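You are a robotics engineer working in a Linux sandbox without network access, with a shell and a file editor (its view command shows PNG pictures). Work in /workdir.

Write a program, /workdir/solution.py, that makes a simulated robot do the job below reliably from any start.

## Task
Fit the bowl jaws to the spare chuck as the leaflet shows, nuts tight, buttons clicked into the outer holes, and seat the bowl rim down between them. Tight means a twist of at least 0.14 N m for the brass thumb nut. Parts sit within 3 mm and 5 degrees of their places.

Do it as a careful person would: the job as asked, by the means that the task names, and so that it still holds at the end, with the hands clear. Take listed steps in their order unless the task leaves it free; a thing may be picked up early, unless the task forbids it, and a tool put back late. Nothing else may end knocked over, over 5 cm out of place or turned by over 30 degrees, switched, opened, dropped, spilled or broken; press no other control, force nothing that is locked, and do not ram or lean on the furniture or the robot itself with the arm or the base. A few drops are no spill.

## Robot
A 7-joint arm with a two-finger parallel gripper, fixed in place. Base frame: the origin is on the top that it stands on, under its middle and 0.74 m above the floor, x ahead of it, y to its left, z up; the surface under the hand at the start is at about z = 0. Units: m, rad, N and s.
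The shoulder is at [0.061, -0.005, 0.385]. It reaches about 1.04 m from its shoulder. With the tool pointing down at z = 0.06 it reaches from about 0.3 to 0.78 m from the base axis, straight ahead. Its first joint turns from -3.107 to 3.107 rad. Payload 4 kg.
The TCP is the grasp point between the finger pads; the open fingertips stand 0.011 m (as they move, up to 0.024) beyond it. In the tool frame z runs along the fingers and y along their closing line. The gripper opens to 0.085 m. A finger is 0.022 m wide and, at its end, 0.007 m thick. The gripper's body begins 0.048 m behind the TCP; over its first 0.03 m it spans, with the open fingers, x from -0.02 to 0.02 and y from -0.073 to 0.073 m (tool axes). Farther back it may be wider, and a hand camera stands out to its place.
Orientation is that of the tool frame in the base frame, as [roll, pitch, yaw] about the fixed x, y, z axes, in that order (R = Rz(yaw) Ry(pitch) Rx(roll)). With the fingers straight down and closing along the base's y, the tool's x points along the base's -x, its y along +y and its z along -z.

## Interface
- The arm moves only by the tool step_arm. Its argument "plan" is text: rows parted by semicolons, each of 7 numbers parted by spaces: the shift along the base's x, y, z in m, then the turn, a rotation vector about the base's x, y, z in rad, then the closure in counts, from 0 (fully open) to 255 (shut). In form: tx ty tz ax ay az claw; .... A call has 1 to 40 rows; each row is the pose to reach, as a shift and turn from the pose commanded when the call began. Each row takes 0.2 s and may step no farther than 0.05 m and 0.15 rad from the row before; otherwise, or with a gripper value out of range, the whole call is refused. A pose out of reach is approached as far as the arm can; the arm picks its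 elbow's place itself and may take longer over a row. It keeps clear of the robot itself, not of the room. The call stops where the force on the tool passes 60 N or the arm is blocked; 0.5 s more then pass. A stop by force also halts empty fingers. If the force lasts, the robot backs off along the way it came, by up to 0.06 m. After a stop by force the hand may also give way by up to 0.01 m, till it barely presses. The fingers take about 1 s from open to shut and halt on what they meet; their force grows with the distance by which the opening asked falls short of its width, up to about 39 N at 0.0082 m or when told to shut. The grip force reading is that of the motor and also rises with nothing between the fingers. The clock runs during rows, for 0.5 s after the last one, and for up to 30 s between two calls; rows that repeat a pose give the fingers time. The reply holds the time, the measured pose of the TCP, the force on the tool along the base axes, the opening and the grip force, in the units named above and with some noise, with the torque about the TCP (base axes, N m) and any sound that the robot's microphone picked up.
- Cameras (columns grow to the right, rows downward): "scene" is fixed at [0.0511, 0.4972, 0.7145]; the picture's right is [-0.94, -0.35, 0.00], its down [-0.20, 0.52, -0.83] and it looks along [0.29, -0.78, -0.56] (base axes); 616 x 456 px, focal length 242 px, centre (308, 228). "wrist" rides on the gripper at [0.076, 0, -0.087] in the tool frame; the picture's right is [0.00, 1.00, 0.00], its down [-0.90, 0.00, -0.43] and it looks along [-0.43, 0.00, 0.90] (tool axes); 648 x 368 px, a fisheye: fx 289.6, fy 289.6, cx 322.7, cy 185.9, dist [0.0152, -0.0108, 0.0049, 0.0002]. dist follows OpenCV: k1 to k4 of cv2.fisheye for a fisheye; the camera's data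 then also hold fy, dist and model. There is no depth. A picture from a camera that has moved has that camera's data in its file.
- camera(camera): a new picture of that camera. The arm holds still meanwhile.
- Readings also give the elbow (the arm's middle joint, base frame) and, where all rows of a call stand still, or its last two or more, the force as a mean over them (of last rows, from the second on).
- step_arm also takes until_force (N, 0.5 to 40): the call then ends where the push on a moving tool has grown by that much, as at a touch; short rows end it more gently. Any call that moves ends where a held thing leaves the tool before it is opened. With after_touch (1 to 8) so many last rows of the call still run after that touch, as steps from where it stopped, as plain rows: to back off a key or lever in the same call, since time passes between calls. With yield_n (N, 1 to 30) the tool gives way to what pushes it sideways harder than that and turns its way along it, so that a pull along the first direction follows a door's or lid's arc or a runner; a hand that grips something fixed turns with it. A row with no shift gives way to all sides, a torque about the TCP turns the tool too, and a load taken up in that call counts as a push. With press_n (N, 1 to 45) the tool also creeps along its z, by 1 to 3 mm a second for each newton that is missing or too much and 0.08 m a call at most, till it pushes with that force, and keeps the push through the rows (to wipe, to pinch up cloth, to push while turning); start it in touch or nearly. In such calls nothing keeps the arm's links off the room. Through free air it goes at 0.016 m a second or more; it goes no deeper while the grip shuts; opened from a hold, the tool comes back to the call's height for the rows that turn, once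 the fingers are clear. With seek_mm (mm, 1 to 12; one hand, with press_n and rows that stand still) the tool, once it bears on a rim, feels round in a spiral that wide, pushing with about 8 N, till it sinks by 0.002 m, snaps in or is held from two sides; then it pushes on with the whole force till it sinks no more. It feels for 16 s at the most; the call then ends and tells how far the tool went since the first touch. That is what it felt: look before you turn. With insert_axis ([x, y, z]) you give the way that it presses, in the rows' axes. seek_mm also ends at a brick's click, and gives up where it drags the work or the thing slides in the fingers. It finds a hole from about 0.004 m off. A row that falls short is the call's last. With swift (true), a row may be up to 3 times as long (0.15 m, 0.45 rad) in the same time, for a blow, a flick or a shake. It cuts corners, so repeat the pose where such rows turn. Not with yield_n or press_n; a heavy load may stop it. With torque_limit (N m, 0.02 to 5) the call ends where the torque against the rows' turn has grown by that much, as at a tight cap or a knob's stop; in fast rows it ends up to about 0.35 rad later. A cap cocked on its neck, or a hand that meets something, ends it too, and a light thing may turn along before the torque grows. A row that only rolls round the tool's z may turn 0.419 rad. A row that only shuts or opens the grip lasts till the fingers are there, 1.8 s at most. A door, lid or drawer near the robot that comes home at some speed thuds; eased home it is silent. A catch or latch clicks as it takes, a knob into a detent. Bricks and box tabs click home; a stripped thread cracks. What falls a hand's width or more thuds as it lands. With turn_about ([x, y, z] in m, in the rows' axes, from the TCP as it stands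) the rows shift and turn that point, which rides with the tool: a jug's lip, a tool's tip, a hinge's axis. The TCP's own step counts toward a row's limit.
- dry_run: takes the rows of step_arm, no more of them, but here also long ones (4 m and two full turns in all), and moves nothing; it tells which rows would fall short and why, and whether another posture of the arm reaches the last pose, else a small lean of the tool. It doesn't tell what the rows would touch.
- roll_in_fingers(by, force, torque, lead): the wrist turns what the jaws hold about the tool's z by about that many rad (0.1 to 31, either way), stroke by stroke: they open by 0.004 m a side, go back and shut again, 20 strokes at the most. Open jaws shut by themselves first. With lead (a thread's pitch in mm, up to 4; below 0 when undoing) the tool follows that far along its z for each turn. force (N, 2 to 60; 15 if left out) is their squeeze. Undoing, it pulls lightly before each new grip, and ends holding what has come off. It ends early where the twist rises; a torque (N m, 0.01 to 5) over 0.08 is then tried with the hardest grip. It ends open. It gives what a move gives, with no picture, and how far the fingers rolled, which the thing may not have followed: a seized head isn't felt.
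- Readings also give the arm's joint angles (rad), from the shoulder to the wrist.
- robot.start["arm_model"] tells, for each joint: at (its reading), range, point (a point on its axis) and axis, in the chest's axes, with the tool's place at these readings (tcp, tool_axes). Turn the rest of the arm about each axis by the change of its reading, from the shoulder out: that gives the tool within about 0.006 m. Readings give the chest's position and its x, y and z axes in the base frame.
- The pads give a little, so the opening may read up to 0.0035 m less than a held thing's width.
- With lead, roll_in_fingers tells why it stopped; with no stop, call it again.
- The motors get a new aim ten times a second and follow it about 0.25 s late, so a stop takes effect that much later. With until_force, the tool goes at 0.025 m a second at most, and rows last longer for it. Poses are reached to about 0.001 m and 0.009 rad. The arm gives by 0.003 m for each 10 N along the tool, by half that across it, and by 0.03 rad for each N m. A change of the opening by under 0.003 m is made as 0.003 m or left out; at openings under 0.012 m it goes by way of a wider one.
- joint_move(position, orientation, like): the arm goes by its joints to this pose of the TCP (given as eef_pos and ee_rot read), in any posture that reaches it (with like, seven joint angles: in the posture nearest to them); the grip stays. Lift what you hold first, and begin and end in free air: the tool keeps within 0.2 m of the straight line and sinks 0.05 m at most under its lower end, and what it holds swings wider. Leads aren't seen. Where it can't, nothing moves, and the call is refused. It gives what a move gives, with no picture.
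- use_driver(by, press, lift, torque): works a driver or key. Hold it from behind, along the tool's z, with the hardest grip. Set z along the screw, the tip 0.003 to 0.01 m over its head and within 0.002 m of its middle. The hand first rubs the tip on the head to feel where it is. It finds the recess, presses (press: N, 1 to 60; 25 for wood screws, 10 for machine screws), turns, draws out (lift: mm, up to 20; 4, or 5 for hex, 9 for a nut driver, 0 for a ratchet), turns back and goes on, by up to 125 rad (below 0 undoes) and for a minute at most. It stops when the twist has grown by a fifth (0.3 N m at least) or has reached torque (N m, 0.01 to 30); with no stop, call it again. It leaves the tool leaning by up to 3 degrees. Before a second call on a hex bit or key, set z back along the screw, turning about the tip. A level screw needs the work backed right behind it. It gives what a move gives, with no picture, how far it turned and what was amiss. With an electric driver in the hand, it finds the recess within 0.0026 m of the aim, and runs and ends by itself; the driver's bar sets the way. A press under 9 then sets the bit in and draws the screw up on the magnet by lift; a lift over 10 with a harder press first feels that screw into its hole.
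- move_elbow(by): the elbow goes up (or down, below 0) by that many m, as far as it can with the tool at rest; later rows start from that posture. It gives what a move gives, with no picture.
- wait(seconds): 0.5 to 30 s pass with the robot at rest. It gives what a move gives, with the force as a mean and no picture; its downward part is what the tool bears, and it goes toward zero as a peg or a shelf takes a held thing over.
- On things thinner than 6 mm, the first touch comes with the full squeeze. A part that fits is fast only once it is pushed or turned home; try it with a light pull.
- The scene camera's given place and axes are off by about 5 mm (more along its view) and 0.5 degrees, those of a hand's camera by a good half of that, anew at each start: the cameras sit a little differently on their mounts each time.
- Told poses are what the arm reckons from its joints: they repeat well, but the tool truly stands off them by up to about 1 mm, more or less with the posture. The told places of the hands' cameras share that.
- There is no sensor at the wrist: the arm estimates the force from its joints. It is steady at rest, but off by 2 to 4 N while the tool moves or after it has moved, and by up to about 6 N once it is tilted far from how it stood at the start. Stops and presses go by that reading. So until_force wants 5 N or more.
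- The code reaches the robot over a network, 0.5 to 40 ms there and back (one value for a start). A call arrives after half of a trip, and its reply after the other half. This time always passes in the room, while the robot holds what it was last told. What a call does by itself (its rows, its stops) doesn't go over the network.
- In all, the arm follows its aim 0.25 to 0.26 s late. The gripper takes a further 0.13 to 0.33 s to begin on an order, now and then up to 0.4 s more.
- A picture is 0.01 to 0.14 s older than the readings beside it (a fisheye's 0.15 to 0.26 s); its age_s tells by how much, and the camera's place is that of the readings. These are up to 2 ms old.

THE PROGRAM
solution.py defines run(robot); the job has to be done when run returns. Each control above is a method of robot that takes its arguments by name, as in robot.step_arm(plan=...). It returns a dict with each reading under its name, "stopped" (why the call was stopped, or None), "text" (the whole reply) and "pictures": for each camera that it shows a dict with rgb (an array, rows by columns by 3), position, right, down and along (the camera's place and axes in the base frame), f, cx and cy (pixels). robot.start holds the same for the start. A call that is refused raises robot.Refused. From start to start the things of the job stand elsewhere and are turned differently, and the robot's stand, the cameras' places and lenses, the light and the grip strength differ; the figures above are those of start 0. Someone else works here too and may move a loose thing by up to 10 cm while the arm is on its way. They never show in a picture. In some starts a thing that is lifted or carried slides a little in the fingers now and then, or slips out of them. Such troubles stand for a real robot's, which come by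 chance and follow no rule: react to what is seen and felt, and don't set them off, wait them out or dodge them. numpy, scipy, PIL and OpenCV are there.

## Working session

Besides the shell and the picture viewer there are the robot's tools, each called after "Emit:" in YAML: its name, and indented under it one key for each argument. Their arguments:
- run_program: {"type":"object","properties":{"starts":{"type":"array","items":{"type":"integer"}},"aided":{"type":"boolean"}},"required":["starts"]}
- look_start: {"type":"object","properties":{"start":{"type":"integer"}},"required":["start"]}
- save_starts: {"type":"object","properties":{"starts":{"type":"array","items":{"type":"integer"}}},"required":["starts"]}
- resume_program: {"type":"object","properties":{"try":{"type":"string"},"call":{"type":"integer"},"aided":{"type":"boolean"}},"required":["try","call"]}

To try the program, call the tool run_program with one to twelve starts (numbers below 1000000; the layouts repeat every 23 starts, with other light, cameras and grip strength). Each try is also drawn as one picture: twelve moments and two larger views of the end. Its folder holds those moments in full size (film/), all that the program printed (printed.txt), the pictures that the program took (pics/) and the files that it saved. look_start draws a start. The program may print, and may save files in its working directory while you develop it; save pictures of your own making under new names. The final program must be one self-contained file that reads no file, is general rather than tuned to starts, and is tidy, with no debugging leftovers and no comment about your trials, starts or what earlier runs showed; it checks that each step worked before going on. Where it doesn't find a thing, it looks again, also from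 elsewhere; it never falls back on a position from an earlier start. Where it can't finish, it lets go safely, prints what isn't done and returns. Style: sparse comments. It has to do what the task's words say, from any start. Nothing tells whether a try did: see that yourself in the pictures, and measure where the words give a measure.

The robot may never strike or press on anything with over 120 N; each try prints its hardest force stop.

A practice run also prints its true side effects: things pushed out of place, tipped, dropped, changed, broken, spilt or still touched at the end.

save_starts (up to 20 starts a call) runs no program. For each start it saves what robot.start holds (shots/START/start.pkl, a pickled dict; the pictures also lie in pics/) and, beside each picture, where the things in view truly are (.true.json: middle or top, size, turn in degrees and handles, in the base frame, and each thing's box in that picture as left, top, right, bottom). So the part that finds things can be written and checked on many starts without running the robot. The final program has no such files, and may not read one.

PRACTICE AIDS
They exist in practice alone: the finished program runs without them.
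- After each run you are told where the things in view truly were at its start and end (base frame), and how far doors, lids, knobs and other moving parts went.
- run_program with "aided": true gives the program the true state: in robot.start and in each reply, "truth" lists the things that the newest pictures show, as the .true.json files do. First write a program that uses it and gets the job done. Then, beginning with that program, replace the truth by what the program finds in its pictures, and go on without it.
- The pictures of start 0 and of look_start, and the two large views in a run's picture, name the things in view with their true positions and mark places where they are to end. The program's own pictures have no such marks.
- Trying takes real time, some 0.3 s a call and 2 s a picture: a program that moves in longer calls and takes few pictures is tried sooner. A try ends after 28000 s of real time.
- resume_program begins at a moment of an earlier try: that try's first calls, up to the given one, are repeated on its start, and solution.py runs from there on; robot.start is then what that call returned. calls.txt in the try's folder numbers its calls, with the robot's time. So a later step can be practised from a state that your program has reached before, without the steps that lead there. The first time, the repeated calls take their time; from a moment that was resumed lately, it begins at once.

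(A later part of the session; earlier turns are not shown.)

View /tmp/p.png

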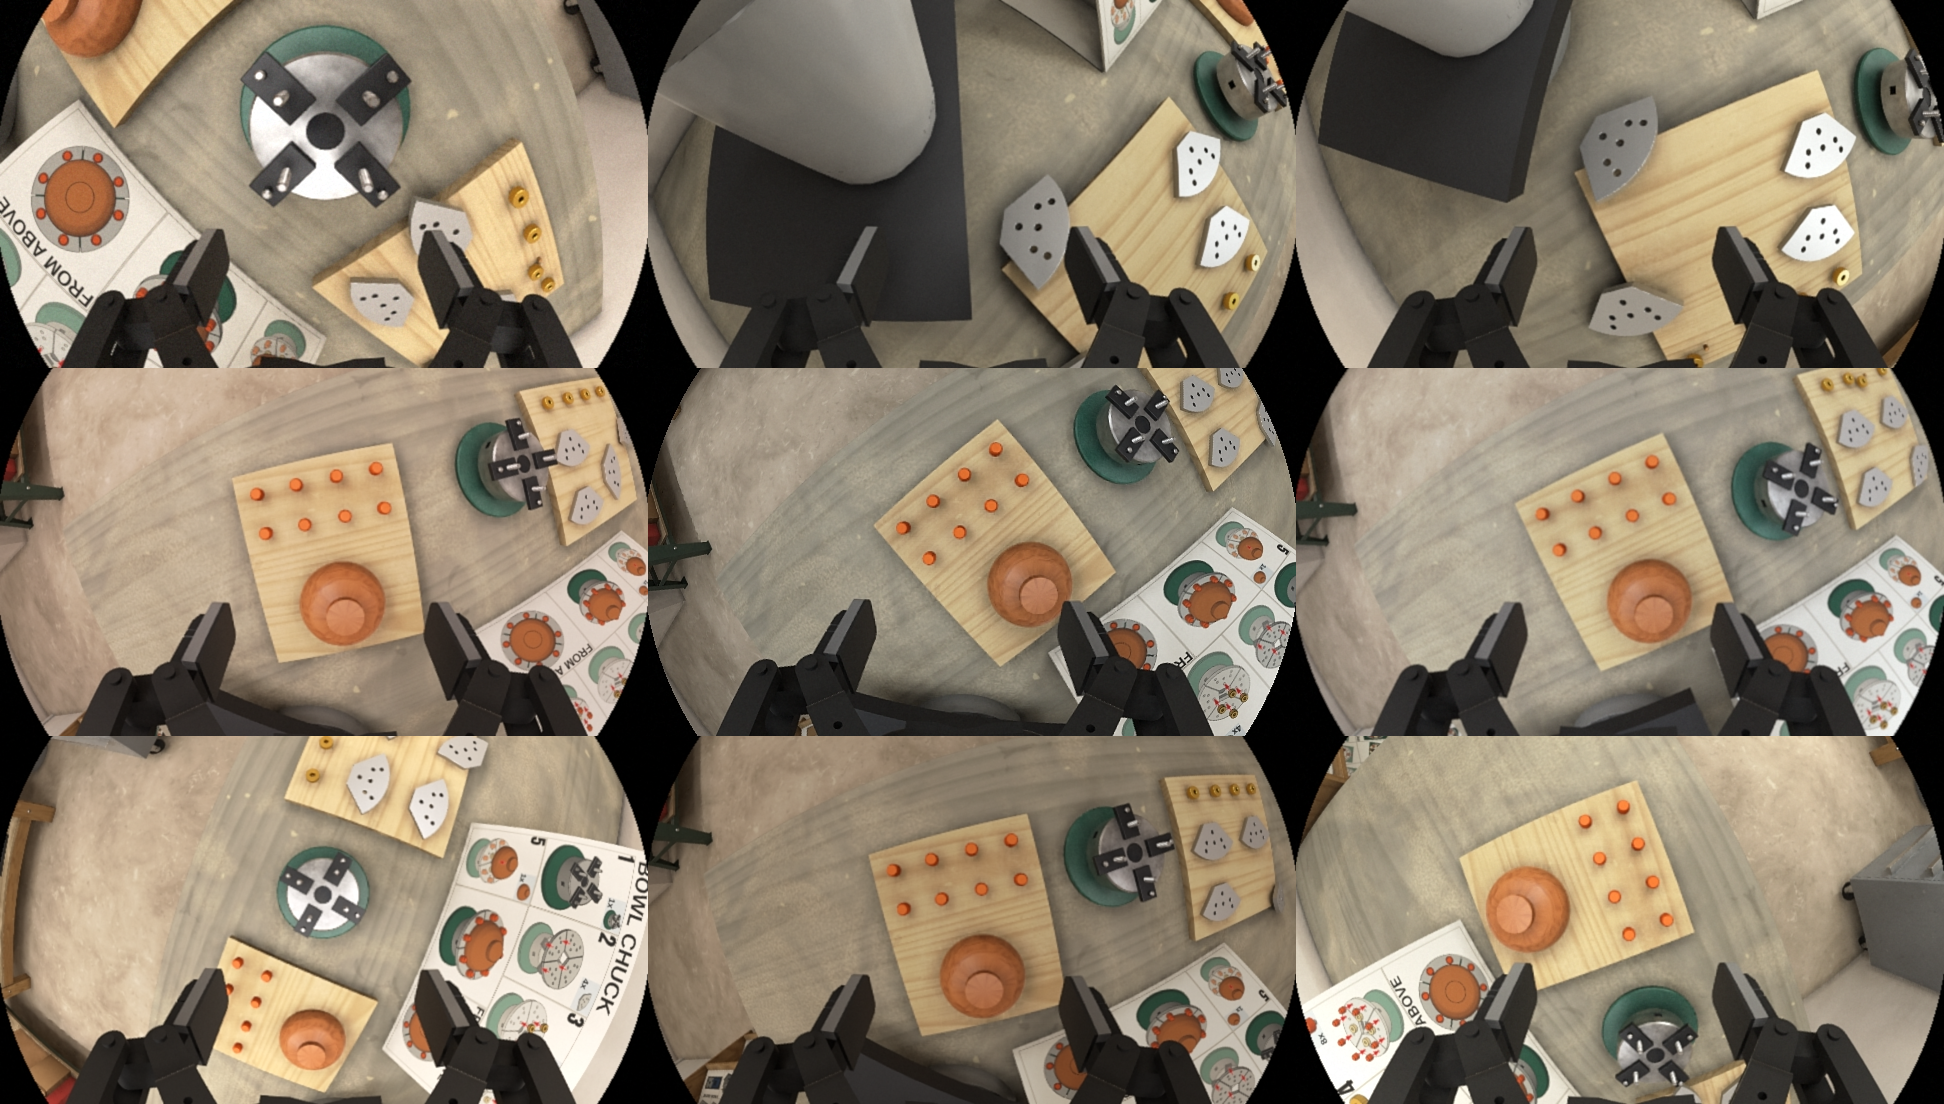

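```bash
cd /workdir/dev; wc -l src/*.py *.py; cat src/a_geom.py src/b_arm.py
```

```text
  118 src/a_geom.py
  145 src/b_arm.py
  195 src/c_view.py
   52 src/d_shapes.py
  100 src/e_find.py
   55 arm0.py
  121 ba.py
   61 base.py
   59 devwrap.py
   33 ex1.py
   33 ex2.py
   63 ex3.py
   57 ex4.py
   52 ex5.py
   28 ex6.py
   48 ex7.py
   67 ex8.py
   23 exlib.py
   26 expick.py
  610 lib.py
   21 s1.py
   16 s2.py
    7 survey.py
   46 tools.py
 2036 total
"""Fits four jaw plates, four thumb nuts, eight buttons and a bowl to the spare chuck."""
import itertools
import math

import cv2
import numpy as np
from scipy.ndimage import gaussian_filter1d
from scipy.spatial.transform import Rotation

X, Y, Z = np.eye(3)
MM = 0.001
DEG = math.pi / 180

# The parts, in metres. A plate's origin is the chuck's axis in its top face, y along its slide.
BOARD_Z = 0.018
FACE_Z, SLIDE_Z, STUD_Z = 0.0723, 0.080, 0.102
STUD_R, PIN_R, INNER_R, OUTER_R = 0.033, 0.050, 0.052, 0.065
PLATE_T, PLATE_IN, PLATE_OUT, HOLE_R = 0.010, 0.0182, 0.0767, 0.0036
PLATE_MID = np.array([0, (PLATE_IN + PLATE_OUT) / 2, 0])
DECK_Z = SLIDE_Z + PLATE_T
NUT_R, NUT_H, HEAD_H, BORE_R = 0.0098, 0.014, 0.0105, 0.0038
BUTTON_R, BUTTON_H, STEM, CROWN_R, CROWN_H = 0.008, 0.016, 0.009, 0.00605, 0.004
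BOWL_R, BOWL_H, FOOT_R = 0.056, 0.056, 0.022

FULL_GAP = 0.085


class Failed(Exception):
    """A step could not be done."""


def unit(v):
    v = np.asarray(v, float)
    return v / np.maximum(np.linalg.norm(v, axis=-1, keepdims=True), 1e-12)


def norm(v):
    return float(np.linalg.norm(v))


def cross(a, b):
    a, b = np.asarray(a, float), np.asarray(b, float)
    return a[..., [1, 2, 0]] * b[..., [2, 0, 1]] - a[..., [2, 0, 1]] * b[..., [1, 2, 0]]


def turn(v):
    return cv2.Rodrigues(np.array(v, float))[0]


def turn_of(R):
    return Rotation.from_matrix(R).as_rotvec()


def squared(M):
    u, _, vt = np.linalg.svd(M)
    return u @ vt


def yawed(a):
    return turn(a * Z)


def heading(v):
    return math.atan2(v[1], v[0])


def toward(a):
    return np.array([math.cos(a), math.sin(a), 0.0])


def wrap(a, period=2 * math.pi):
    return (a + period / 2) % period - period / 2


def at_height(p, z):
    return np.array([p[0], p[1], z])


def apart(p, q):
    return math.hypot(p[0] - q[0], p[1] - q[1])


def hand_axes(side, lean=0.0):
    """Tool axes with the camera on the heading `side` and the fingers swung that way by `lean`."""
    return yawed(side) @ turn(-lean * Y) @ np.diag([1.0, -1.0, -1.0])


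def tip_length(gap):
    """How far the fingertips stand beyond the TCP at this opening."""
    return math.sqrt(0.0575 ** 2 - (gap / 2 - 0.0055) ** 2) - 0.033


class Pose:
    def __init__(self, p, R=None):
        self.p = np.array(p, float)
        self.R = np.eye(3) if R is None else np.array(R, float)

    def __call__(self, points):
        return np.asarray(points, float) @ self.R.T + self.p

    def __matmul__(self, other):
        return Pose(self(other.p), self.R @ other.R)

    def inv(self):
        return Pose(-self.R.T @ self.p, self.R.T)

    def shifted(self, d):
        return Pose(self.p + d, self.R)

    def blend(self, other, s):
        return Pose(self.p + s * (other.p - self.p), turn(s * turn_of(other.R @ self.R.T)) @ self.R)

    @property
    def tilt(self):
        return math.acos(min(1.0, abs(self.R[2, 2])))


NOMINAL_MOUNT = Pose([0.0762, 0, -0.087], squared(np.array([[0, 1, 0], [-0.9026, 0, -0.4304], [-0.4304, 0, 0.9026]]).T))


class Kinematics:
    def __init__(self, start):
        model = start['arm_model']
        chest = Pose(start['chest position'], np.array(start['chest axes']).T)
        self.rest = np.array(model['at'])
        self.low, self.high = np.array(model['range']).T
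        self.points = chest(model['point'])
        self.axes = unit(model['axis']) @ chest.R.T
        self.tool = chest @ Pose(model['tcp'], squared(np.array(model['tool_axes']).T))
        self.shoulder = at_height(self.points[0], self.points[1][2])
        self.upper = norm(self.points[3] - self.points[1])
        self.fore = norm(self.points[5] - self.points[3])
        self.hand = norm(self.tool.p - self.points[5])

    def forward(self, q):
        R, t = np.eye(3), np.zeros(3)
        points, axes = [], []
        for point, axis, angle in zip(self.points, self.axes, q - self.rest):
            points.append(R @ point + t)
            axes.append(R @ axis)
            R = R @ turn(axis * angle)
            t = points[-1] - R @ point
        return Pose(t, R) @ self.tool, np.array(points), np.array(axes)

    def azimuth(self, p):
        return heading(p - self.shoulder)

    def span(self, pose):
        return norm(pose.p - pose.R[:, 2] * self.hand - self.shoulder)

    def in_span(self, pose):
        return 0.256 < self.span(pose) < self.upper + self.fore - 0.008

    def solve(self, pose, q):
        """Joint angles for this pose near q, with the third joint kept."""
        q, free = q.copy(), [0, 1, 3, 4, 5, 6]
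        for _ in range(25):
            now, points, axes = self.forward(q)
            miss = np.r_[pose.p - now.p, 0.3 * turn_of(pose.R @ now.R.T)]
            if norm(miss) < 3e-4:
                q[6] = wrap(q[6])
                return q
            J = np.c_[cross(axes, now.p - points), 0.3 * axes].T[:, free]
            step = np.linalg.solve(J.T @ J + 1e-5 * np.eye(6), J.T @ miss)
            q[free] += step * min(1.0, 0.5 / np.abs(step).max())
        return None

    def posture(self, pose):
        """An elbow-up posture with room in every joint, or None."""
        if not self.in_span(pose):
            return None
        wrist = pose.p - pose.R[:, 2] * self.hand - self.shoulder
        a, b, d = self.upper, self.fore, norm(wrist)
        bend = math.pi - math.acos((a * a + b * b - d * d) / (2 * a * b))
        lift = math.acos(wrist[2] / d) - math.acos((a * a + d * d - b * b) / (2 * a * d))
        swing = heading(wrist)
        pitch = math.pi - math.asin(np.clip(pose.R[:, 2] @ toward(swing), -1, 1))
        seed = np.array([swing, lift, 0, bend, 0, pitch - lift - bend, wrap(heading(pose.R[:, 0]) - swing)])
        for swivel in (0, 0.3, -0.3, 0.6, -0.6):
            seed[2] = swivel
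            q = self.solve(pose, seed)
            room = np.array([0.1, 0.1, 0.1, 0.02, 0.1, 0.05, 0.12])
            if q is not None and np.all(q > self.low + room) and np.all(q < self.high - room):
                return q
        return None


class Arm:
    """Moves the robot, and keeps its readings and the pose that it was last sent to."""

    def __init__(self, robot):
        self.robot = robot
        self.kin = Kinematics(robot.start)
        self.mount = NOMINAL_MOUNT
        self.claw = 0
        self.read(robot.start)

    def read(self, reply, aim=None):
        self.reply = reply
        self.pose = Pose(reply['eef_pos'], Rotation.from_euler('xyz', reply['ee_rot']).as_matrix())
        self.q = np.array(reply['joint angles'], float)
        self.gap = reply['finger_gap']
        self.force = np.array(reply['contact_force'], float)
        self.stopped = reply['stopped']
        self.text = reply['text']
        self.aim = aim if aim is not None and not self.stopped else self.pose
        if norm(self.aim.p - self.pose.p) > 2 * MM + 0.4 * MM * norm(self.force):
            self.aim = self.pose

    def send(self, poses, **options):
        rows = (np.r_[p.p - self.aim.p, turn_of(p.R @ self.aim.R.T)] for p in poses)
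        plan = '; '.join(' '.join('%.5f' % v for v in row) + ' %d' % self.claw for row in rows)
        self.read(self.robot.step_arm(plan=plan, **options), None if 'press_n' in options else poses[-1])

    def path(self, goals, step):
        poses, last = [], self.aim
        for goal in goals:
            n = max(1, math.ceil(max(norm(goal.p - last.p) / step, norm(turn_of(goal.R @ last.R.T)) / 0.12)))
            poses += [last.blend(goal, (i + 1) / n) for i in range(n)]
            last = goal
        return poses

    def move(self, *goals, step=0.03, rest=1, **options):
        """Straight lines through the goals. Tells whether the arm got there unstopped."""
        poses = self.path(goals, step) + [goals[-1]] * rest
        for i in range(0, len(poses), 40):
            self.send(poses[i:i + 40], **options)
            if self.stopped:
                return False
        return True

    def shift(self, d, **options):
        return self.move(self.aim.shifted(d), **options)

    def settle(self, goal, within=0.15 * MM):
        """Brings the measured pose onto the goal."""
        for _ in range(4):
            miss, twist = goal.p - self.pose.p, turn_of(goal.R @ self.pose.R.T)
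            if norm(miss[:2]) < within and abs(miss[2]) < 0.5 * MM and norm(twist) < 0.005:
                break
            self.move(Pose(self.aim.p + miss, turn(twist) @ self.aim.R), step=0.01)

    def swing(self, goal):
        """A move by the joints, which also sets the elbow upright."""
        q = self.kin.posture(goal)
        if q is None:
            raise Failed('a pose is out of reach')
        rpy = Rotation.from_matrix(goal.R).as_euler('xyz')
        try:
            self.read(self.robot.joint_move(position=goal.p.tolist(), orientation=rpy.tolist(), like=q.tolist()), goal)
        except self.robot.Refused as why:
            raise Failed('a move was refused: %s' % why)

    def grip(self, gap):
        self.claw = int(np.clip(round(255 * (1 - gap / FULL_GAP)), 0, 255))
        self.send([self.aim] * 3)

    def pause(self, seconds=0.5):
        self.read(self.robot.wait(seconds=seconds), self.aim)

    def look(self):
        picture = self.robot.camera(camera='wrist')['pictures']['wrist']
        return View(picture, self.mount, self.gap)
```

```bash
cd /workdir/dev; cat src/c_view.py src/d_shapes.py src/e_find.py
```

```text
class View:
    """A wrist picture, placed by the tool's pose and the camera's true mount."""

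    def __init__(self, picture, mount, gap):
        self.rgb = np.ascontiguousarray(picture['rgb'][..., :3], np.uint8)
        self.light = ((self.rgb / 255.0) ** 2.2).astype(np.float32)
        self.f = picture['f']
        self.centre = np.array([picture['cx'], picture['cy']])
        self.k = picture['dist']
        self.size = np.array(self.rgb.shape[1::-1])
        told = Pose(picture['position'], squared(np.array([picture[k] for k in ('right', 'down', 'along')]).T))
        self.tool, self.gap = told @ NOMINAL_MOUNT.inv(), gap
        self.eye = self.tool @ mount
        self.clear = self.unhidden()

    def unhidden(self):
        """The pixels that show the room: neither the fingers nor the lens's rim."""
        hidden = np.zeros(self.rgb.shape[:2], np.uint8)
        h, t = self.gap / 2, tip_length(self.gap)
        pad = [(h, t), (h + 0.008, t), (h + 0.014, t - 0.02), (h + 0.014, t - 0.04), (h, t - 0.04)]
        links = [(h + 0.004, t - 0.04), (h + 0.03, t - 0.037), (max(h + 0.036, 0.055), t - 0.06),
                 (0.07, -0.085), (0.004, -0.085), (0.004, -0.07)]
        for side in (-1, 1):
            for width, outline in ((0.0115, pad), (0.02, links)):
                corners = [[x, side * y, z] for x in (-width, 0, width) for y, z in outline]
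                cv2.fillConvexPoly(hidden, cv2.convexHull(self.project(self.tool(corners)).round().astype(np.int32)), 1)
        hidden = cv2.dilate(hidden, np.ones((5, 5), np.uint8))
        v, u = np.indices(hidden.shape)
        clear = (hidden == 0) & (np.hypot(u - self.centre[0], v - self.centre[1]) < 1.08 * self.f)
        clear[:3] = clear[-22:] = clear[:, :3] = clear[:, -3:] = False
        return clear

    def stretch(self, angle):
        a = angle * angle
        return 1 + a * (self.k[0] + a * (self.k[1] + a * (self.k[2] + a * self.k[3])))

    def project(self, points):
        q = (np.asarray(points, float) - self.eye.p) @ self.eye.R
        r = np.maximum(np.hypot(q[..., 0], q[..., 1]), 1e-12)
        angle = np.minimum(np.arctan2(r, q[..., 2]), 1.6)
        return self.centre + q[..., :2] * (self.f * angle * self.stretch(angle) / r)[..., None]

    def rays(self, uv):
        xy = (np.asarray(uv, float) - self.centre) / self.f
        r = np.maximum(np.linalg.norm(xy, axis=-1, keepdims=True), 1e-12)
        angle = r
        for _ in range(5):
            angle = r / self.stretch(angle)
        return np.concatenate([xy * np.sin(angle) / r, np.cos(angle)], -1) @ self.eye.R.T

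    def on_level(self, uv, z):
        d = self.rays(uv)
        return self.eye.p + d * ((z - self.eye.p[2]) / np.minimum(d[..., 2:], -1e-3))

    def sees(self, uv):
        at = np.clip(np.round(uv).astype(int), 0, self.size - 1)
        return self.clear[at[..., 1], at[..., 0]]

    def sample(self, image, uv):
        uv = uv.astype(np.float32)
        return cv2.remap(image, uv[..., 0], uv[..., 1], cv2.INTER_LINEAR, borderMode=cv2.BORDER_REPLICATE)

    def edges(self, points, outward, along, polarity, reach):
        """The picture's edge next to each model point: its place, normal and strength.

        Polarity is 1 where the outside is lighter, -1 where it is darker, 0 where only the colour tells."""
        uv = self.project(points)
        tangent = unit(self.project(points + 1e-4 * along) - uv)
        normal = tangent[:, ::-1] * [-1, 1]
        normal *= np.where(np.sum((self.project(points + 1e-4 * outward) - uv) * normal, 1) < 0, -1, 1)[:, None]
        s = np.arange(-reach - 3, reach + 3.01, 0.25)
        across = uv[:, None] + normal[:, None] * s[:, None]
        profile = sum(self.sample(self.light, across + k * tangent[:, None]) for k in (-0.8, 0, 0.8)) / 3
        slope = gaussian_filter1d(profile, 2.5, axis=1, order=1, mode='nearest') * 4
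        level = gaussian_filter1d(profile.mean(2), 8, axis=1, mode='nearest')
        change = np.where(polarity[:, None] == 0, np.linalg.norm(slope, axis=2) / 1.7, polarity[:, None] * slope.mean(2))
        strength = change / np.sqrt(level + 0.01) * 115
        peak = (change >= np.roll(change, 1, 1)) & (change > np.roll(change, -1, 1)) & (np.abs(s) <= reach)
        score = np.where(peak, strength * np.exp(-0.5 * (s / reach) ** 2), 0)
        row, i = np.arange(len(uv)), np.clip(score.argmax(1), 1, len(s) - 2)
        a, b, c = change[row, i - 1], change[row, i], change[row, i + 1]
        offset = s[i] + 0.25 * np.clip(0.5 * (a - c) / np.minimum(a - 2 * b + c, -1e-9), -1, 1)
        weight = np.where(score[row, i] > 2.0, np.minimum(strength[row, i] / 12, 1), 0)
        return offset, normal, weight, self.sees(uv) & self.sees(uv + normal * offset[:, None])


class Plan:
    """A view redrawn as seen from straight above, true to scale at one height."""

    def __init__(self, view, centre, half, cell, z):
        self.cell, self.n = cell, int(2 * half / cell)
        self.corner = at_height(centre, z) - [half, half, 0]
        uv = view.project(self.place(np.stack(np.indices((self.n, self.n))[::-1], -1)))
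        self.seen = view.sees(uv)
        self.log = np.log(view.sample(view.light, uv) + 0.004)
        self.shade = self.log.mean(2)

    def place(self, ij):
        ij = np.asarray(ij, float)
        return self.corner + np.concatenate([ij, 0 * ij[..., :1]], -1) * self.cell

    def peaks(self, score, floor, spacing, most):
        """Places and cells of the best local maxima."""
        k = 2 * int(spacing / self.cell) + 1
        j, i = np.nonzero((score >= cv2.dilate(score, np.ones((k, k), np.uint8))) & (score > floor))
        return [(self.place([i[n], j[n]]), (j[n], i[n])) for n in np.argsort(-score[j, i])[:most]]

    def stencil(self, half, angle):
        """The x and y of a square of cells in a frame turned by this angle."""
        g = np.arange(-int(half / self.cell), int(half / self.cell) + 1) * self.cell
        x, y = np.meshgrid(g, g)
        return x * math.cos(angle) + y * math.sin(angle), y * math.cos(angle) - x * math.sin(angle)

    def mean(self, image, region):
        """The image's mean over the seen part of a sliding region, and the share seen."""
        kernel = (region / region.sum()).astype(np.float32)
        share = cv2.filter2D(self.seen.astype(np.float32), -1, kernel, borderType=cv2.BORDER_CONSTANT)
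        total = cv2.filter2D((image * self.seen).astype(np.float32), -1, kernel, borderType=cv2.BORDER_CONSTANT)
        return total / np.maximum(share, 0.02), share


def ring(centre, radius, n, polarity, arc=(0, 2 * math.pi)):
    """Model points of a level circle: place, outward normal, tangent and polarity in each row."""
    a = arc[0] + (np.arange(n) + 0.5) / n * (arc[1] - arc[0])
    out = np.stack([np.cos(a), np.sin(a), 0 * a], 1)
    return np.c_[centre + radius * out, out, cross(Z, out), np.full(n, polarity)]


def stroke(a, b, n, polarity, outward=None):
    """Model points of a straight edge; by default its outside is on the right."""
    a, b = np.array(a, float), np.array(b, float)
    along = unit(b - a)
    outward = cross(along, Z) if outward is None else outward
    places = a + 1.5 * MM * along + np.linspace(0, 1, n)[:, None] * (b - a - 3 * MM * along)
    return np.c_[places, np.tile(np.r_[outward, along, polarity], (n, 1))]


def facing(rows, eye):
    return np.sum((eye - rows[:, :3]) * rows[:, 3:6], 1) > 0


def outline(rows, eye, height):
    """The silhouette of a prism whose top edge is given."""
    rows = rows.copy()
    rows[facing(rows, eye), 2] -= height
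    return rows


class Fit:
    """Lays a shape's edges onto one or more views.

    `loose` gives the spread allowed to the shape's shift and turn in the frame `axes` (0 holds it).
    With `mount` the camera's place on the hand is fitted too."""

    def __init__(self, views, shape, pose, loose, reaches=(6, 4, 2.5, 1.5, 1.5), axes=None, mount=None, hide=None):
        self.pose, self.mount = pose, mount
        axes = np.eye(3) if axes is None else axes
        spread = np.r_[loose, [0.006] * 3 + [0.008] * 3 if mount else [0] * 6]
        free = spread > 0
        total = np.zeros(free.sum())
        for reach in reaches:
            found = [self.observe(view, shape, reach, axes, hide) for view in views]
            J, offset, weight = (np.concatenate(x) for x in zip(*found))
            J, prior = J[:, free], (0.5 / spread[free]) ** 2
            step = np.zeros(free.sum())
            for scale in reach * np.array([1, 0.7, 0.5, 0.35, 0.25, 0.25, 0.25]):
                w = weight / (1 + ((J @ step - offset) / max(scale, 0.35)) ** 2) ** 2
                step = np.linalg.solve(J.T @ (J * w[:, None]) + np.diag(prior), J.T @ (w * offset) - prior * total)
            total += step
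            full = np.zeros(12)
            full[free] = step
            self.pose = Pose(self.pose.p + axes @ full[:3], turn(axes @ full[3:6]) @ self.pose.R)
            if mount:
                self.mount = self.mount @ Pose(full[6:9], turn(full[9:]))
                for view in views:
                    view.eye = view.tool @ self.mount
        self.count = len(offset)
        self.match = float(np.sum((np.abs(J @ step - offset) < 0.7) & (weight > 0))) / max(self.count, 1)

    def observe(self, view, shape, reach, axes, hide):
        rows = shape(self.pose.inv()(view.eye.p))
        points, R = self.pose(rows[:, :3]), self.pose.R
        offset, normal, weight, seen = view.edges(points, rows[:, 3:6] @ R.T, rows[:, 6:9] @ R.T, rows[:, 9], reach)
        if hide:
            seen &= ~hide(view, points)
        uv = view.project(points)
        slope = np.stack([np.sum((view.project(points + 1e-5 * e) - uv) * normal, 1) / 1e-5 for e in np.eye(3)], 1)
        J = np.c_[slope @ axes, cross(points - self.pose.p, slope) @ axes,
                  -slope @ view.eye.R, -cross(points - view.eye.p, slope) @ view.eye.R]
        return J[seen], offset[seen], weight[seen]

    def holds(self, match, count):
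        return self.match >= match and self.count >= count


HOLES = np.array([STUD_R * Y, PIN_R * Y] + [r * toward(math.pi / 2 + s * math.pi / 8)
                                            for r in (INNER_R, OUTER_R) for s in (-1, 1)])
PLATE_CORNERS = np.array([[-0.0533, 0.0552, 0], [-0.0163, PLATE_IN, 0], [0.0163, PLATE_IN, 0], [0.0533, 0.0552, 0]])
PLATE_EDGE = np.vstack([stroke(a, b, n, 0) for a, b, n in zip(PLATE_CORNERS, PLATE_CORNERS[1:], (24, 16, 24))]
                       + [ring(0, PLATE_OUT, 50, 0, (48 * DEG, 132 * DEG))])
PLATE_HOLES = np.vstack([ring(hole, HOLE_R, 20, 1) for hole in HOLES])
SLIDE_CORNERS = np.array([[-0.011, 0.018, SLIDE_Z], [0.011, 0.018, SLIDE_Z], [0.011, 0.058, SLIDE_Z],
                          [-0.011, 0.058, SLIDE_Z]])
SLIDE_EDGES = [np.vstack([stroke(c[i], c[(i + 1) % 4], (12, 24)[i % 2], 1) for i in range(4)])
               for c in (SLIDE_CORNERS @ yawed(k * math.pi / 2).T for k in range(4))]


def plate_shape(eye):
    return np.vstack([PLATE_HOLES, PLATE_EDGE[~facing(PLATE_EDGE, eye)]])


def chuck_shape(eye, slides=range(4)):
    parts = [outline(SLIDE_EDGES[k], eye, SLIDE_Z - FACE_Z) for k in slides]
    return np.vstack([ring(FACE_Z * Z, 0.0119, 40, 1)] + parts)


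def turned_outline(profile, eye, n):
    """The silhouette of a convex turned body with these (radius, height) rings."""
    points = np.vstack([ring(z * Z, r, 48, 0)[:, :3] for r, z in profile])
    ahead = unit(points.mean(0) - eye)
    u = unit(cross(ahead, X + 0.3 * Y))
    flat = (points - eye) @ np.c_[u, cross(ahead, u)] / ((points - eye) @ ahead)[:, None]
    hull = cv2.convexHull(flat.astype(np.float32), returnPoints=False)[:, 0]
    hull = np.r_[hull, hull[0]]
    run = np.r_[0, np.cumsum(np.linalg.norm(np.diff(flat[hull], axis=0), axis=1))]
    at = np.arange(n) / n * run[-1]
    places = np.stack([np.interp(at, run, points[hull, k]) for k in range(3)], 1)
    along = unit(np.roll(places, -1, 0) - np.roll(places, 1, 0))
    outward = unit(cross(along, places - eye))
    outward *= np.sign(np.sum(outward * (places - points.mean(0)), 1))[:, None]
    return np.c_[places, outward, along, np.zeros(n)]


def near_half(rows, eye):
    return rows[facing(rows, eye)]


def nut_shape(eye):
    head = turned_outline([(NUT_R, 0), (NUT_R, -HEAD_H)], eye, 44)
    return np.vstack([ring(0, BORE_R, 28, 1), near_half(ring(0, NUT_R, 36, 0), eye), head])


def button_shape(eye):
    profile = [(CROWN_R, 0), (BUTTON_R, -CROWN_H), (BUTTON_R, -BUTTON_H)]
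    return np.vstack([near_half(ring(0, CROWN_R, 30, 0), eye), turned_outline(profile, eye, 60)])


LEVEL = [0.008, 0.008, 0, 0, 0, 0.15]
FREE = [0.008, 0.008, 0.008, 0.15, 0.15, 0.15]


def below(view):
    """The middle of what a view shows of the table."""
    return view.on_level(view.centre - [0, 30], 0.0)


def find_chuck(view):
    """The bare chuck, by its cross of dark slides."""
    plan = Plan(view, below(view), 0.55, 2.5 * MM, SLIDE_Z)
    best, best_angle = np.zeros_like(plan.shade), np.zeros_like(plan.shade)
    for angle in np.arange(0, 90, 7.5) * DEG:
        x, y = plan.stencil(0.06, angle)
        r, across = np.hypot(x, y), np.minimum(np.abs(x), np.abs(y))
        slides = ((across < 0.01) & (r > 0.019) & (r < 0.056)) | (r < 0.01)
        face = (across > 0.014) & (r < 0.043)
        (dark, share), (pale, _) = plan.mean(plan.shade, slides), plan.mean(plan.shade, face)
        scatter = sum(plan.mean(plan.shade ** 2, region)[0] for region in (slides, face)) - dark ** 2 - pale ** 2
        score = (pale - dark) / np.sqrt(np.abs(scatter) + 0.1) * (share > 0.75)
        best_angle[score > best] = angle
        best = np.maximum(best, score)
    for place, cell in plan.peaks(best, 0.6, 0.04, 5):
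        fit = Fit([view], chuck_shape, Pose(at_height(place, 0), yawed(best_angle[cell])), [0.008] * 3 + [0, 0, 0.15],
                  (4, 3, 2, 1.5, 1.5))
        if fit.holds(0.65, 180) and abs(fit.pose.p[2]) < 0.025:
            ray = unit(fit.pose(SLIDE_Z * Z) - view.eye.p)
            return Pose(fit.pose.p - ray * fit.pose.p[2] / ray[2], fit.pose.R)
    return None


def dark_spots(view, centre, half, z):
    plan = Plan(view, centre, half, 0.8 * MM, z)
    shade = np.where(plan.seen, plan.shade, -6).astype(np.float32)
    shade = cv2.GaussianBlur(shade, (0, 0), 1.0)
    depth = cv2.morphologyEx(shade, cv2.MORPH_BLACKHAT, cv2.getStructuringElement(cv2.MORPH_ELLIPSE, (17, 17)))
    depth = np.minimum(depth, 1.5)
    score = cv2.GaussianBlur(depth, (0, 0), 2.5) - cv2.GaussianBlur(depth, (0, 0), 5)
    spots = [place for place, cell in plan.peaks(score * plan.seen, 0.07, 3 * MM, 250)]
    return np.array(spots).reshape(-1, 3)


def hole_patterns(spots):
    """Sets of spots that lie as a plate's holes do, in any oblique view. The best come first."""
    xy, found = spots[:, :2], []
    weights = np.c_[HOLES[:, :2], np.ones(6)] @ np.linalg.inv(np.c_[HOLES[[0, 4, 5], :2], np.ones(3)])
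    unskew = np.linalg.inv(HOLES[4:, :2] - HOLES[0, :2])
    for i, stud in enumerate(xy):
        near = np.nonzero(np.linalg.norm(xy - stud, axis=1) < 0.056)[0]
        if len(near) < 5:
            continue
        pairs = np.array([p for p in itertools.permutations(near, 2) if i not in p])
        trios = np.concatenate([np.tile(stud, (len(pairs), 1, 1)), xy[pairs]], 1)
        skew = unskew @ (trios[:, 1:] - stud)
        scale = np.linalg.svd(skew, compute_uv=False)
        sane = (np.linalg.det(skew) > 0) & (scale[:, 1] > 0.4) & (scale[:, 0] > 0.75) & (scale[:, 0] < 1.5)
        gaps = np.linalg.norm((weights @ trios[sane])[:, :, None] - xy[near], axis=3)
        for gap in gaps:
            hit = gap.min(1) < 2.6 * MM
            if hit.sum() >= 5:
                found.append((np.minimum(gap.min(1), 4 * MM).sum(), near[gap.argmin(1)], hit))
    return [(index, hit) for _, index, hit in sorted(found, key=lambda f: f[0])]


def plate_poses(view, places, hit):
    """The poses of a plate whose holes are seen toward these places."""
    rays = unit(places[hit] - view.eye.p)
    ahead = unit(rays.mean(0))
    frame = Pose(view.eye.p, np.array([unit(cross(Y, ahead)), cross(ahead, unit(cross(Y, ahead))), ahead]).T)
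    local = rays @ frame.R
    _, turns, shifts, _ = cv2.solvePnPGeneric(HOLES[hit], local[:, :2] / local[:, 2:], np.eye(3), None,
                                              flags=cv2.SOLVEPNP_IPPE)
    return [frame @ Pose(t.ravel(), turn(r)) for r, t in zip(turns, shifts) if np.all(np.isfinite(r))]


def laid_flat(view, plate, z):
    middle = view.on_level(view.project(plate(PLATE_MID)), z)
    tips = view.on_level(view.project(plate(PLATE_CORNERS[[0, 3]])), z)
    R = yawed(heading(tips[1] - tips[0]))
    return Pose(middle - R @ PLATE_MID, R)


def find_plates(view, centre, half, z=BOARD_Z + PLATE_T):
    """Fits of the plates that this view shows, flat or leaning."""
    spots = dark_spots(view, centre, half, z)
    fits, used = [], set()
    for index, hit in hole_patterns(spots)[:40]:
        if used & set(index[hit]):
            continue
        poses = plate_poses(view, spots[index], hit)
        tries = [Fit([view], plate_shape, p, [0.01, 0.01, 0.01, 0.2, 0.2, 0.2], (3, 3, 2, 1.5, 1.5))
                 for p in poses if p.R[2, 2] > 0.5 and -0.02 < p(PLATE_MID)[2] < z + 0.05]
        fit = max(tries, key=lambda f: f.match, default=None)
        if fit and fit.holds(0.7, 130):
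            fits.append(fit)
            used |= set(index[hit])
    return fits
```

```bash
cd /workdir/dev; cat build.sh devwrap.py tools.py survey.py ex8.py exlib.py
```

```text
#!/bin/bash
# build.sh [experiment.py] : dev build with the spy wrapper; build.sh final : the clean program
cd /workdir/dev
if [ "$1" = final ]; then cat src/*.py > ../solution.py; else cat src/*.py $@ devwrap.py > ../solution.py; fi
cat src/*.py > lib.py
python3 -m py_compile ../solution.py


import pickle as _pickle
_run = run


class _Spy:
    def __init__(self, robot):
        self._r, self.start, self.Refused, self._n, self._k = robot, robot.start, robot.Refused, 0, 0
        self._last = robot.start
        self._log = open('log.txt', 'w')

    def __getattr__(self, name):
        def call(**kw):
            self._k += 1
            o = getattr(self._r, name)(**kw)
            short = {k: v for k, v in kw.items() if k != 'plan'}
            if 'plan' in kw:
                rows = kw['plan'].split(';')
                short['rows'] = (len(rows), rows[-1])
            if name == 'camera':
                pic = o['pictures'][kw['camera']]
                _pickle.dump(dict(pic=pic, state={k: v for k, v in self._last.items() if k not in ('pictures', 'truth')}, truth=o.get('truth'),
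                                  mount=(_ARM[0].mount.p, _ARM[0].mount.R) if _ARM else None), open('v%04d_%s.pkl' % (self._k, kw['camera']), 'wb'))
                self.truth = o.get('truth')
                self._log.write('%d camera %s\n' % (self._k, kw['camera']))
            else:
                if 'eef_pos' in o:
                    self._last = o
                text = ' | '.join(l for l in o['text'].split('\n') if not l.startswith(('chest', 'elbow', 'joints allow', 'truth')))
                self._log.write('%d %s %s\n     -> %s\n' % (self._k, name, short, text))
            self._log.flush()
            return o
        return call


_ARM = []
_init = Arm.__init__


def _init2(self, robot):
    _init(self, robot)
    _ARM[:] = [self]


Arm.__init__ = _init2


def run(robot):
    import builtins
    spy = _Spy(robot)
    _print = builtins.print

    def both(*a, **k):
        _print('[%d]' % spy._k, *a, **k)
        _print('##', *a, file=spy._log)
    globals()['print'] = both
    np.set_printoptions(precision=4, suppress=True, linewidth=200)
    _run(spy)
import sys,pickle,glob,json
sys.path.insert(0,'/workdir/dev')
from base import *
from PIL import Image
def load(f):
    o=pickle.load(open(f,'rb')); c=Cam(o['pictures']['wrist']); c.o=o; return c
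def rect(c,ctr,z,half,res,yaw=0):
    n=int(2*half/res); g=(np.arange(n)-n/2+.5)*res
    X,Y=np.meshgrid(g,-g)
    P=np.stack([X,Y,0*X],-1)@rz(yaw).T+[ctr[0],ctr[1],z]
    uv=c.project(P).astype(np.float32)
    return cv2.remap(c.rgb,uv[...,0],uv[...,1],cv2.INTER_CUBIC)
def grid(im,half,res,step=0.01):
    im=im.copy(); n=im.shape[0]
    for k in range(-int(half/step),int(half/step)+1):
        i=int(round(n/2-.5+k*step/res))
        if 0<=i<n:
            col=np.array([255,0,0]) if k==0 else np.array([0,255,255])
            im[i,:]=im[i,:]*.6+col*.4; im[:,i]=im[:,i]*.6+col*.4
    return im
def tile(ims,cols):
    h=max(i.shape[0] for i in ims); w=max(i.shape[1] for i in ims)
    W=np.zeros((h*((len(ims)+cols-1)//cols),w*cols,3),np.uint8)
    for k,i in enumerate(ims):
        if i.ndim==2: i=np.dstack([i]*3)
        W[(k//cols)*h:(k//cols)*h+i.shape[0],(k%cols)*w:(k%cols)*w+i.shape[1]]=i
    return W
def save(im,f='/tmp/p.png'): Image.fromarray(im).save(f)
import importlib, lib as L
def view(f, mount=None):
    o=pickle.load(open(f,'rb'))
    if 'pic' in o:
        m=mount or (L.Pose(*o['mount']) if o.get('mount') else L.NOMINAL_MOUNT)
        v=L.View(o['pic'],m,o['state']['finger_gap']); v.o=o
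    else:
        st=o.get('state',o); v=L.View(o['pictures']['wrist'],mount or L.NOMINAL_MOUNT,st['finger_gap']); v.o=o
    return v
def draw(v,items,s=1,im=None):
    im=cv2.resize(v.rgb,None,fx=s,fy=s,interpolation=cv2.INTER_CUBIC) if im is None else im
    for shape,pose in items:
        rows=shape(pose.inv()(v.eye.p)); uv=v.project(pose(rows[:,:3]))
        for p,k in zip(uv,v.sees(uv)):
            q=np.round((p+.5)*s-.5).astype(int)
            if 0<=q[0]<im.shape[1] and 0<=q[1]<im.shape[0]: im[q[1],q[0]]=(255,0,0) if k else (0,0,255)
    return im
np.set_printoptions(precision=4, suppress=True, linewidth=200)
from tools import *
def rundir(s): return glob.glob('/workdir/runs/01[67]_start%d'%s)[0]
def things(s): return json.load(open(rundir(s)+'/things.json'))
def views(s):
    fs=sorted(glob.glob(rundir(s)+'/v*.pkl')); m=L.Pose(*pickle.load(open(fs[-1],'rb'))['mount'])
    return [view(f,m) for f in fs]
STARTS=range(23,46)


def vantage(arm, point, eye):
    for pull in np.arange(0, 0.3, 0.03):
        az = arm.kin.azimuth(eye)
        r = apart(eye, arm.kin.shoulder)
        at = eye - toward(az) * pull * (1 if r > 0.5 else -1)
        best = None
        for side in (0, 0.8, -0.8, 1.6, -1.6, 2.4, -2.4):
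            for lean in np.arange(0, 1.0, 0.15):
                R = hand_axes(az + side, lean)
                pose = Pose(at - R @ arm.mount.p, R)
                q = unit((pose @ arm.mount).inv()(point))
                cost = abs(q[1] + 0.1) + 0.5 * abs(q[0]) + 0.1 * abs(side)
                if abs(q[1] + 0.1) < 0.3 and q[2] > 0.7 and (best is None or cost < best[0]) and arm.kin.posture(pose) is not None:
                    best = cost, pose
        if best:
            return best[1]


def run(robot):
    arm = Arm(robot)
    things = {}

    def look():
        arm.pause()
        v = arm.look()
        for t in robot.truth:
            things[t['name'], tuple(np.round(t['centre'], 2))] = t
        return v

    def named(n):
        return [np.array(t['centre']) for (k, _), t in things.items() if n in k]
    chuck = find_chuck(look())
    arm.move(Pose(at_height(arm.aim.p, 0.35), arm.aim.R))
    az0 = arm.kin.azimuth(arm.pose.p)
    for d in (1.6, 0, -1.6):
        if chuck is None:
            arm.swing(Pose(arm.aim.p, hand_axes(az0 + d)))
            chuck = find_chuck(look())
    az = arm.kin.azimuth(chuck.p)
    views = []
    arm.swing(Pose(at_height(chuck.p, 0.34) - 0.03 * toward(az), hand_axes(az, 0.3)))
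    look()
    for side, h, off, lat in ((0, 0.22, 0.03, 0), (-1.8, 0.155, 0.04, 0.0), (-0.7, 0.15, 0.03, 0.06), (0.7, 0.15, 0.04, -0.06), (1.8, 0.155, 0.03, 0)):
        goal = Pose(at_height(chuck.p, h) - off * toward(az + side) + lat * toward(az + side + math.pi / 2), hand_axes(az + side))
        arm.swing(goal)
        views.append(look())
    fit = Fit(views, chuck_shape, chuck, [0.01, 0.01, 0, 0, 0, 0.1], (10, 8, 6, 4, 2.5, 1.5, 1.5), mount=arm.mount)
    arm.mount, chuck = fit.mount, fit.pose
    print('cal %.2f' % fit.match)
    arm.swing(Pose(at_height(chuck.p, 0.3) - 0.03 * toward(az), hand_axes(az, 0.3)))
    mid = np.mean(named('rubber') + named('turned'), 0)
    arm.swing(vantage(arm, mid, at_height(mid, 0.38)))
    look()
    mid = np.mean(named('plate') + named('nut'), 0)
    arm.swing(vantage(arm, mid, at_height(mid, 0.38)))
    look()
    mid = (named('jaw board') or [mid])[0]
    for t in list(things.values()):
        if 'plate' in t['name'] and t['foot_top_z'][0] < 0.017:
            p = np.array(t['centre'])
            for out in (0.0, 0.08):
                arm.swing(vantage(arm, p, at_height(p + out * unit(p - mid), 0.27)))
                look()
    import json
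    json.dump(list(things.values()), open('things.json', 'w'))


def calibrate(arm):
    arm.swing(Pose(arm.kin.shoulder * [1, 1, 0] + 0.42 * toward(-0.26) + 0.34 * Z, hand_axes(-0.26, 0.44))); arm.pause()
    chuck = find_chuck(arm.look())
    az = arm.kin.azimuth(chuck.p)
    views = []
    for side, h, off, lat in ((0, 0.22, 0.03, 0), (-2.3, 0.135, 0.04, 0.0), (-0.8, 0.14, 0.03, 0.07), (0.8, 0.14, 0.04, -0.07), (2.3, 0.135, 0.03, 0)):
        goal = Pose(at_height(chuck.p, h) - off * toward(az + side) + lat * toward(az + side + math.pi / 2), hand_axes(az + side))
        arm.swing(goal); arm.pause()
        views.append(arm.look())
    fit = Fit(views, chuck_shape, chuck, [0.01, 0.01, 0, 0, 0, 0.1], (10, 8, 6, 4, 2.5, 1.5, 1.5), mount=arm.mount)
    arm.mount, chuck = fit.mount, fit.pose
    print('cal', fit.match, fit.count, fit.mount.p, turn_of(NOMINAL_MOUNT.R.T @ fit.mount.R), chuck.p, heading(chuck.R[:, 0]))
    return chuck


def inhand(arm, held):
    v = arm.look()
    fit = Fit([v], plate_shape, v.tool @ held, [0.01, 0.01, 0.01, 0.1, 0.1, 0.1])
    held = v.tool.inv() @ fit.pose
    print('held', round(fit.match, 2), fit.count, held(PLATE_MID), turn_of(held.R @ np.diag([-1, 1, -1])), arm.gap, 'told diff', v.tool.p - arm.pose.p, turn_of(v.tool.R @ arm.pose.R.T))
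    return held, v
```

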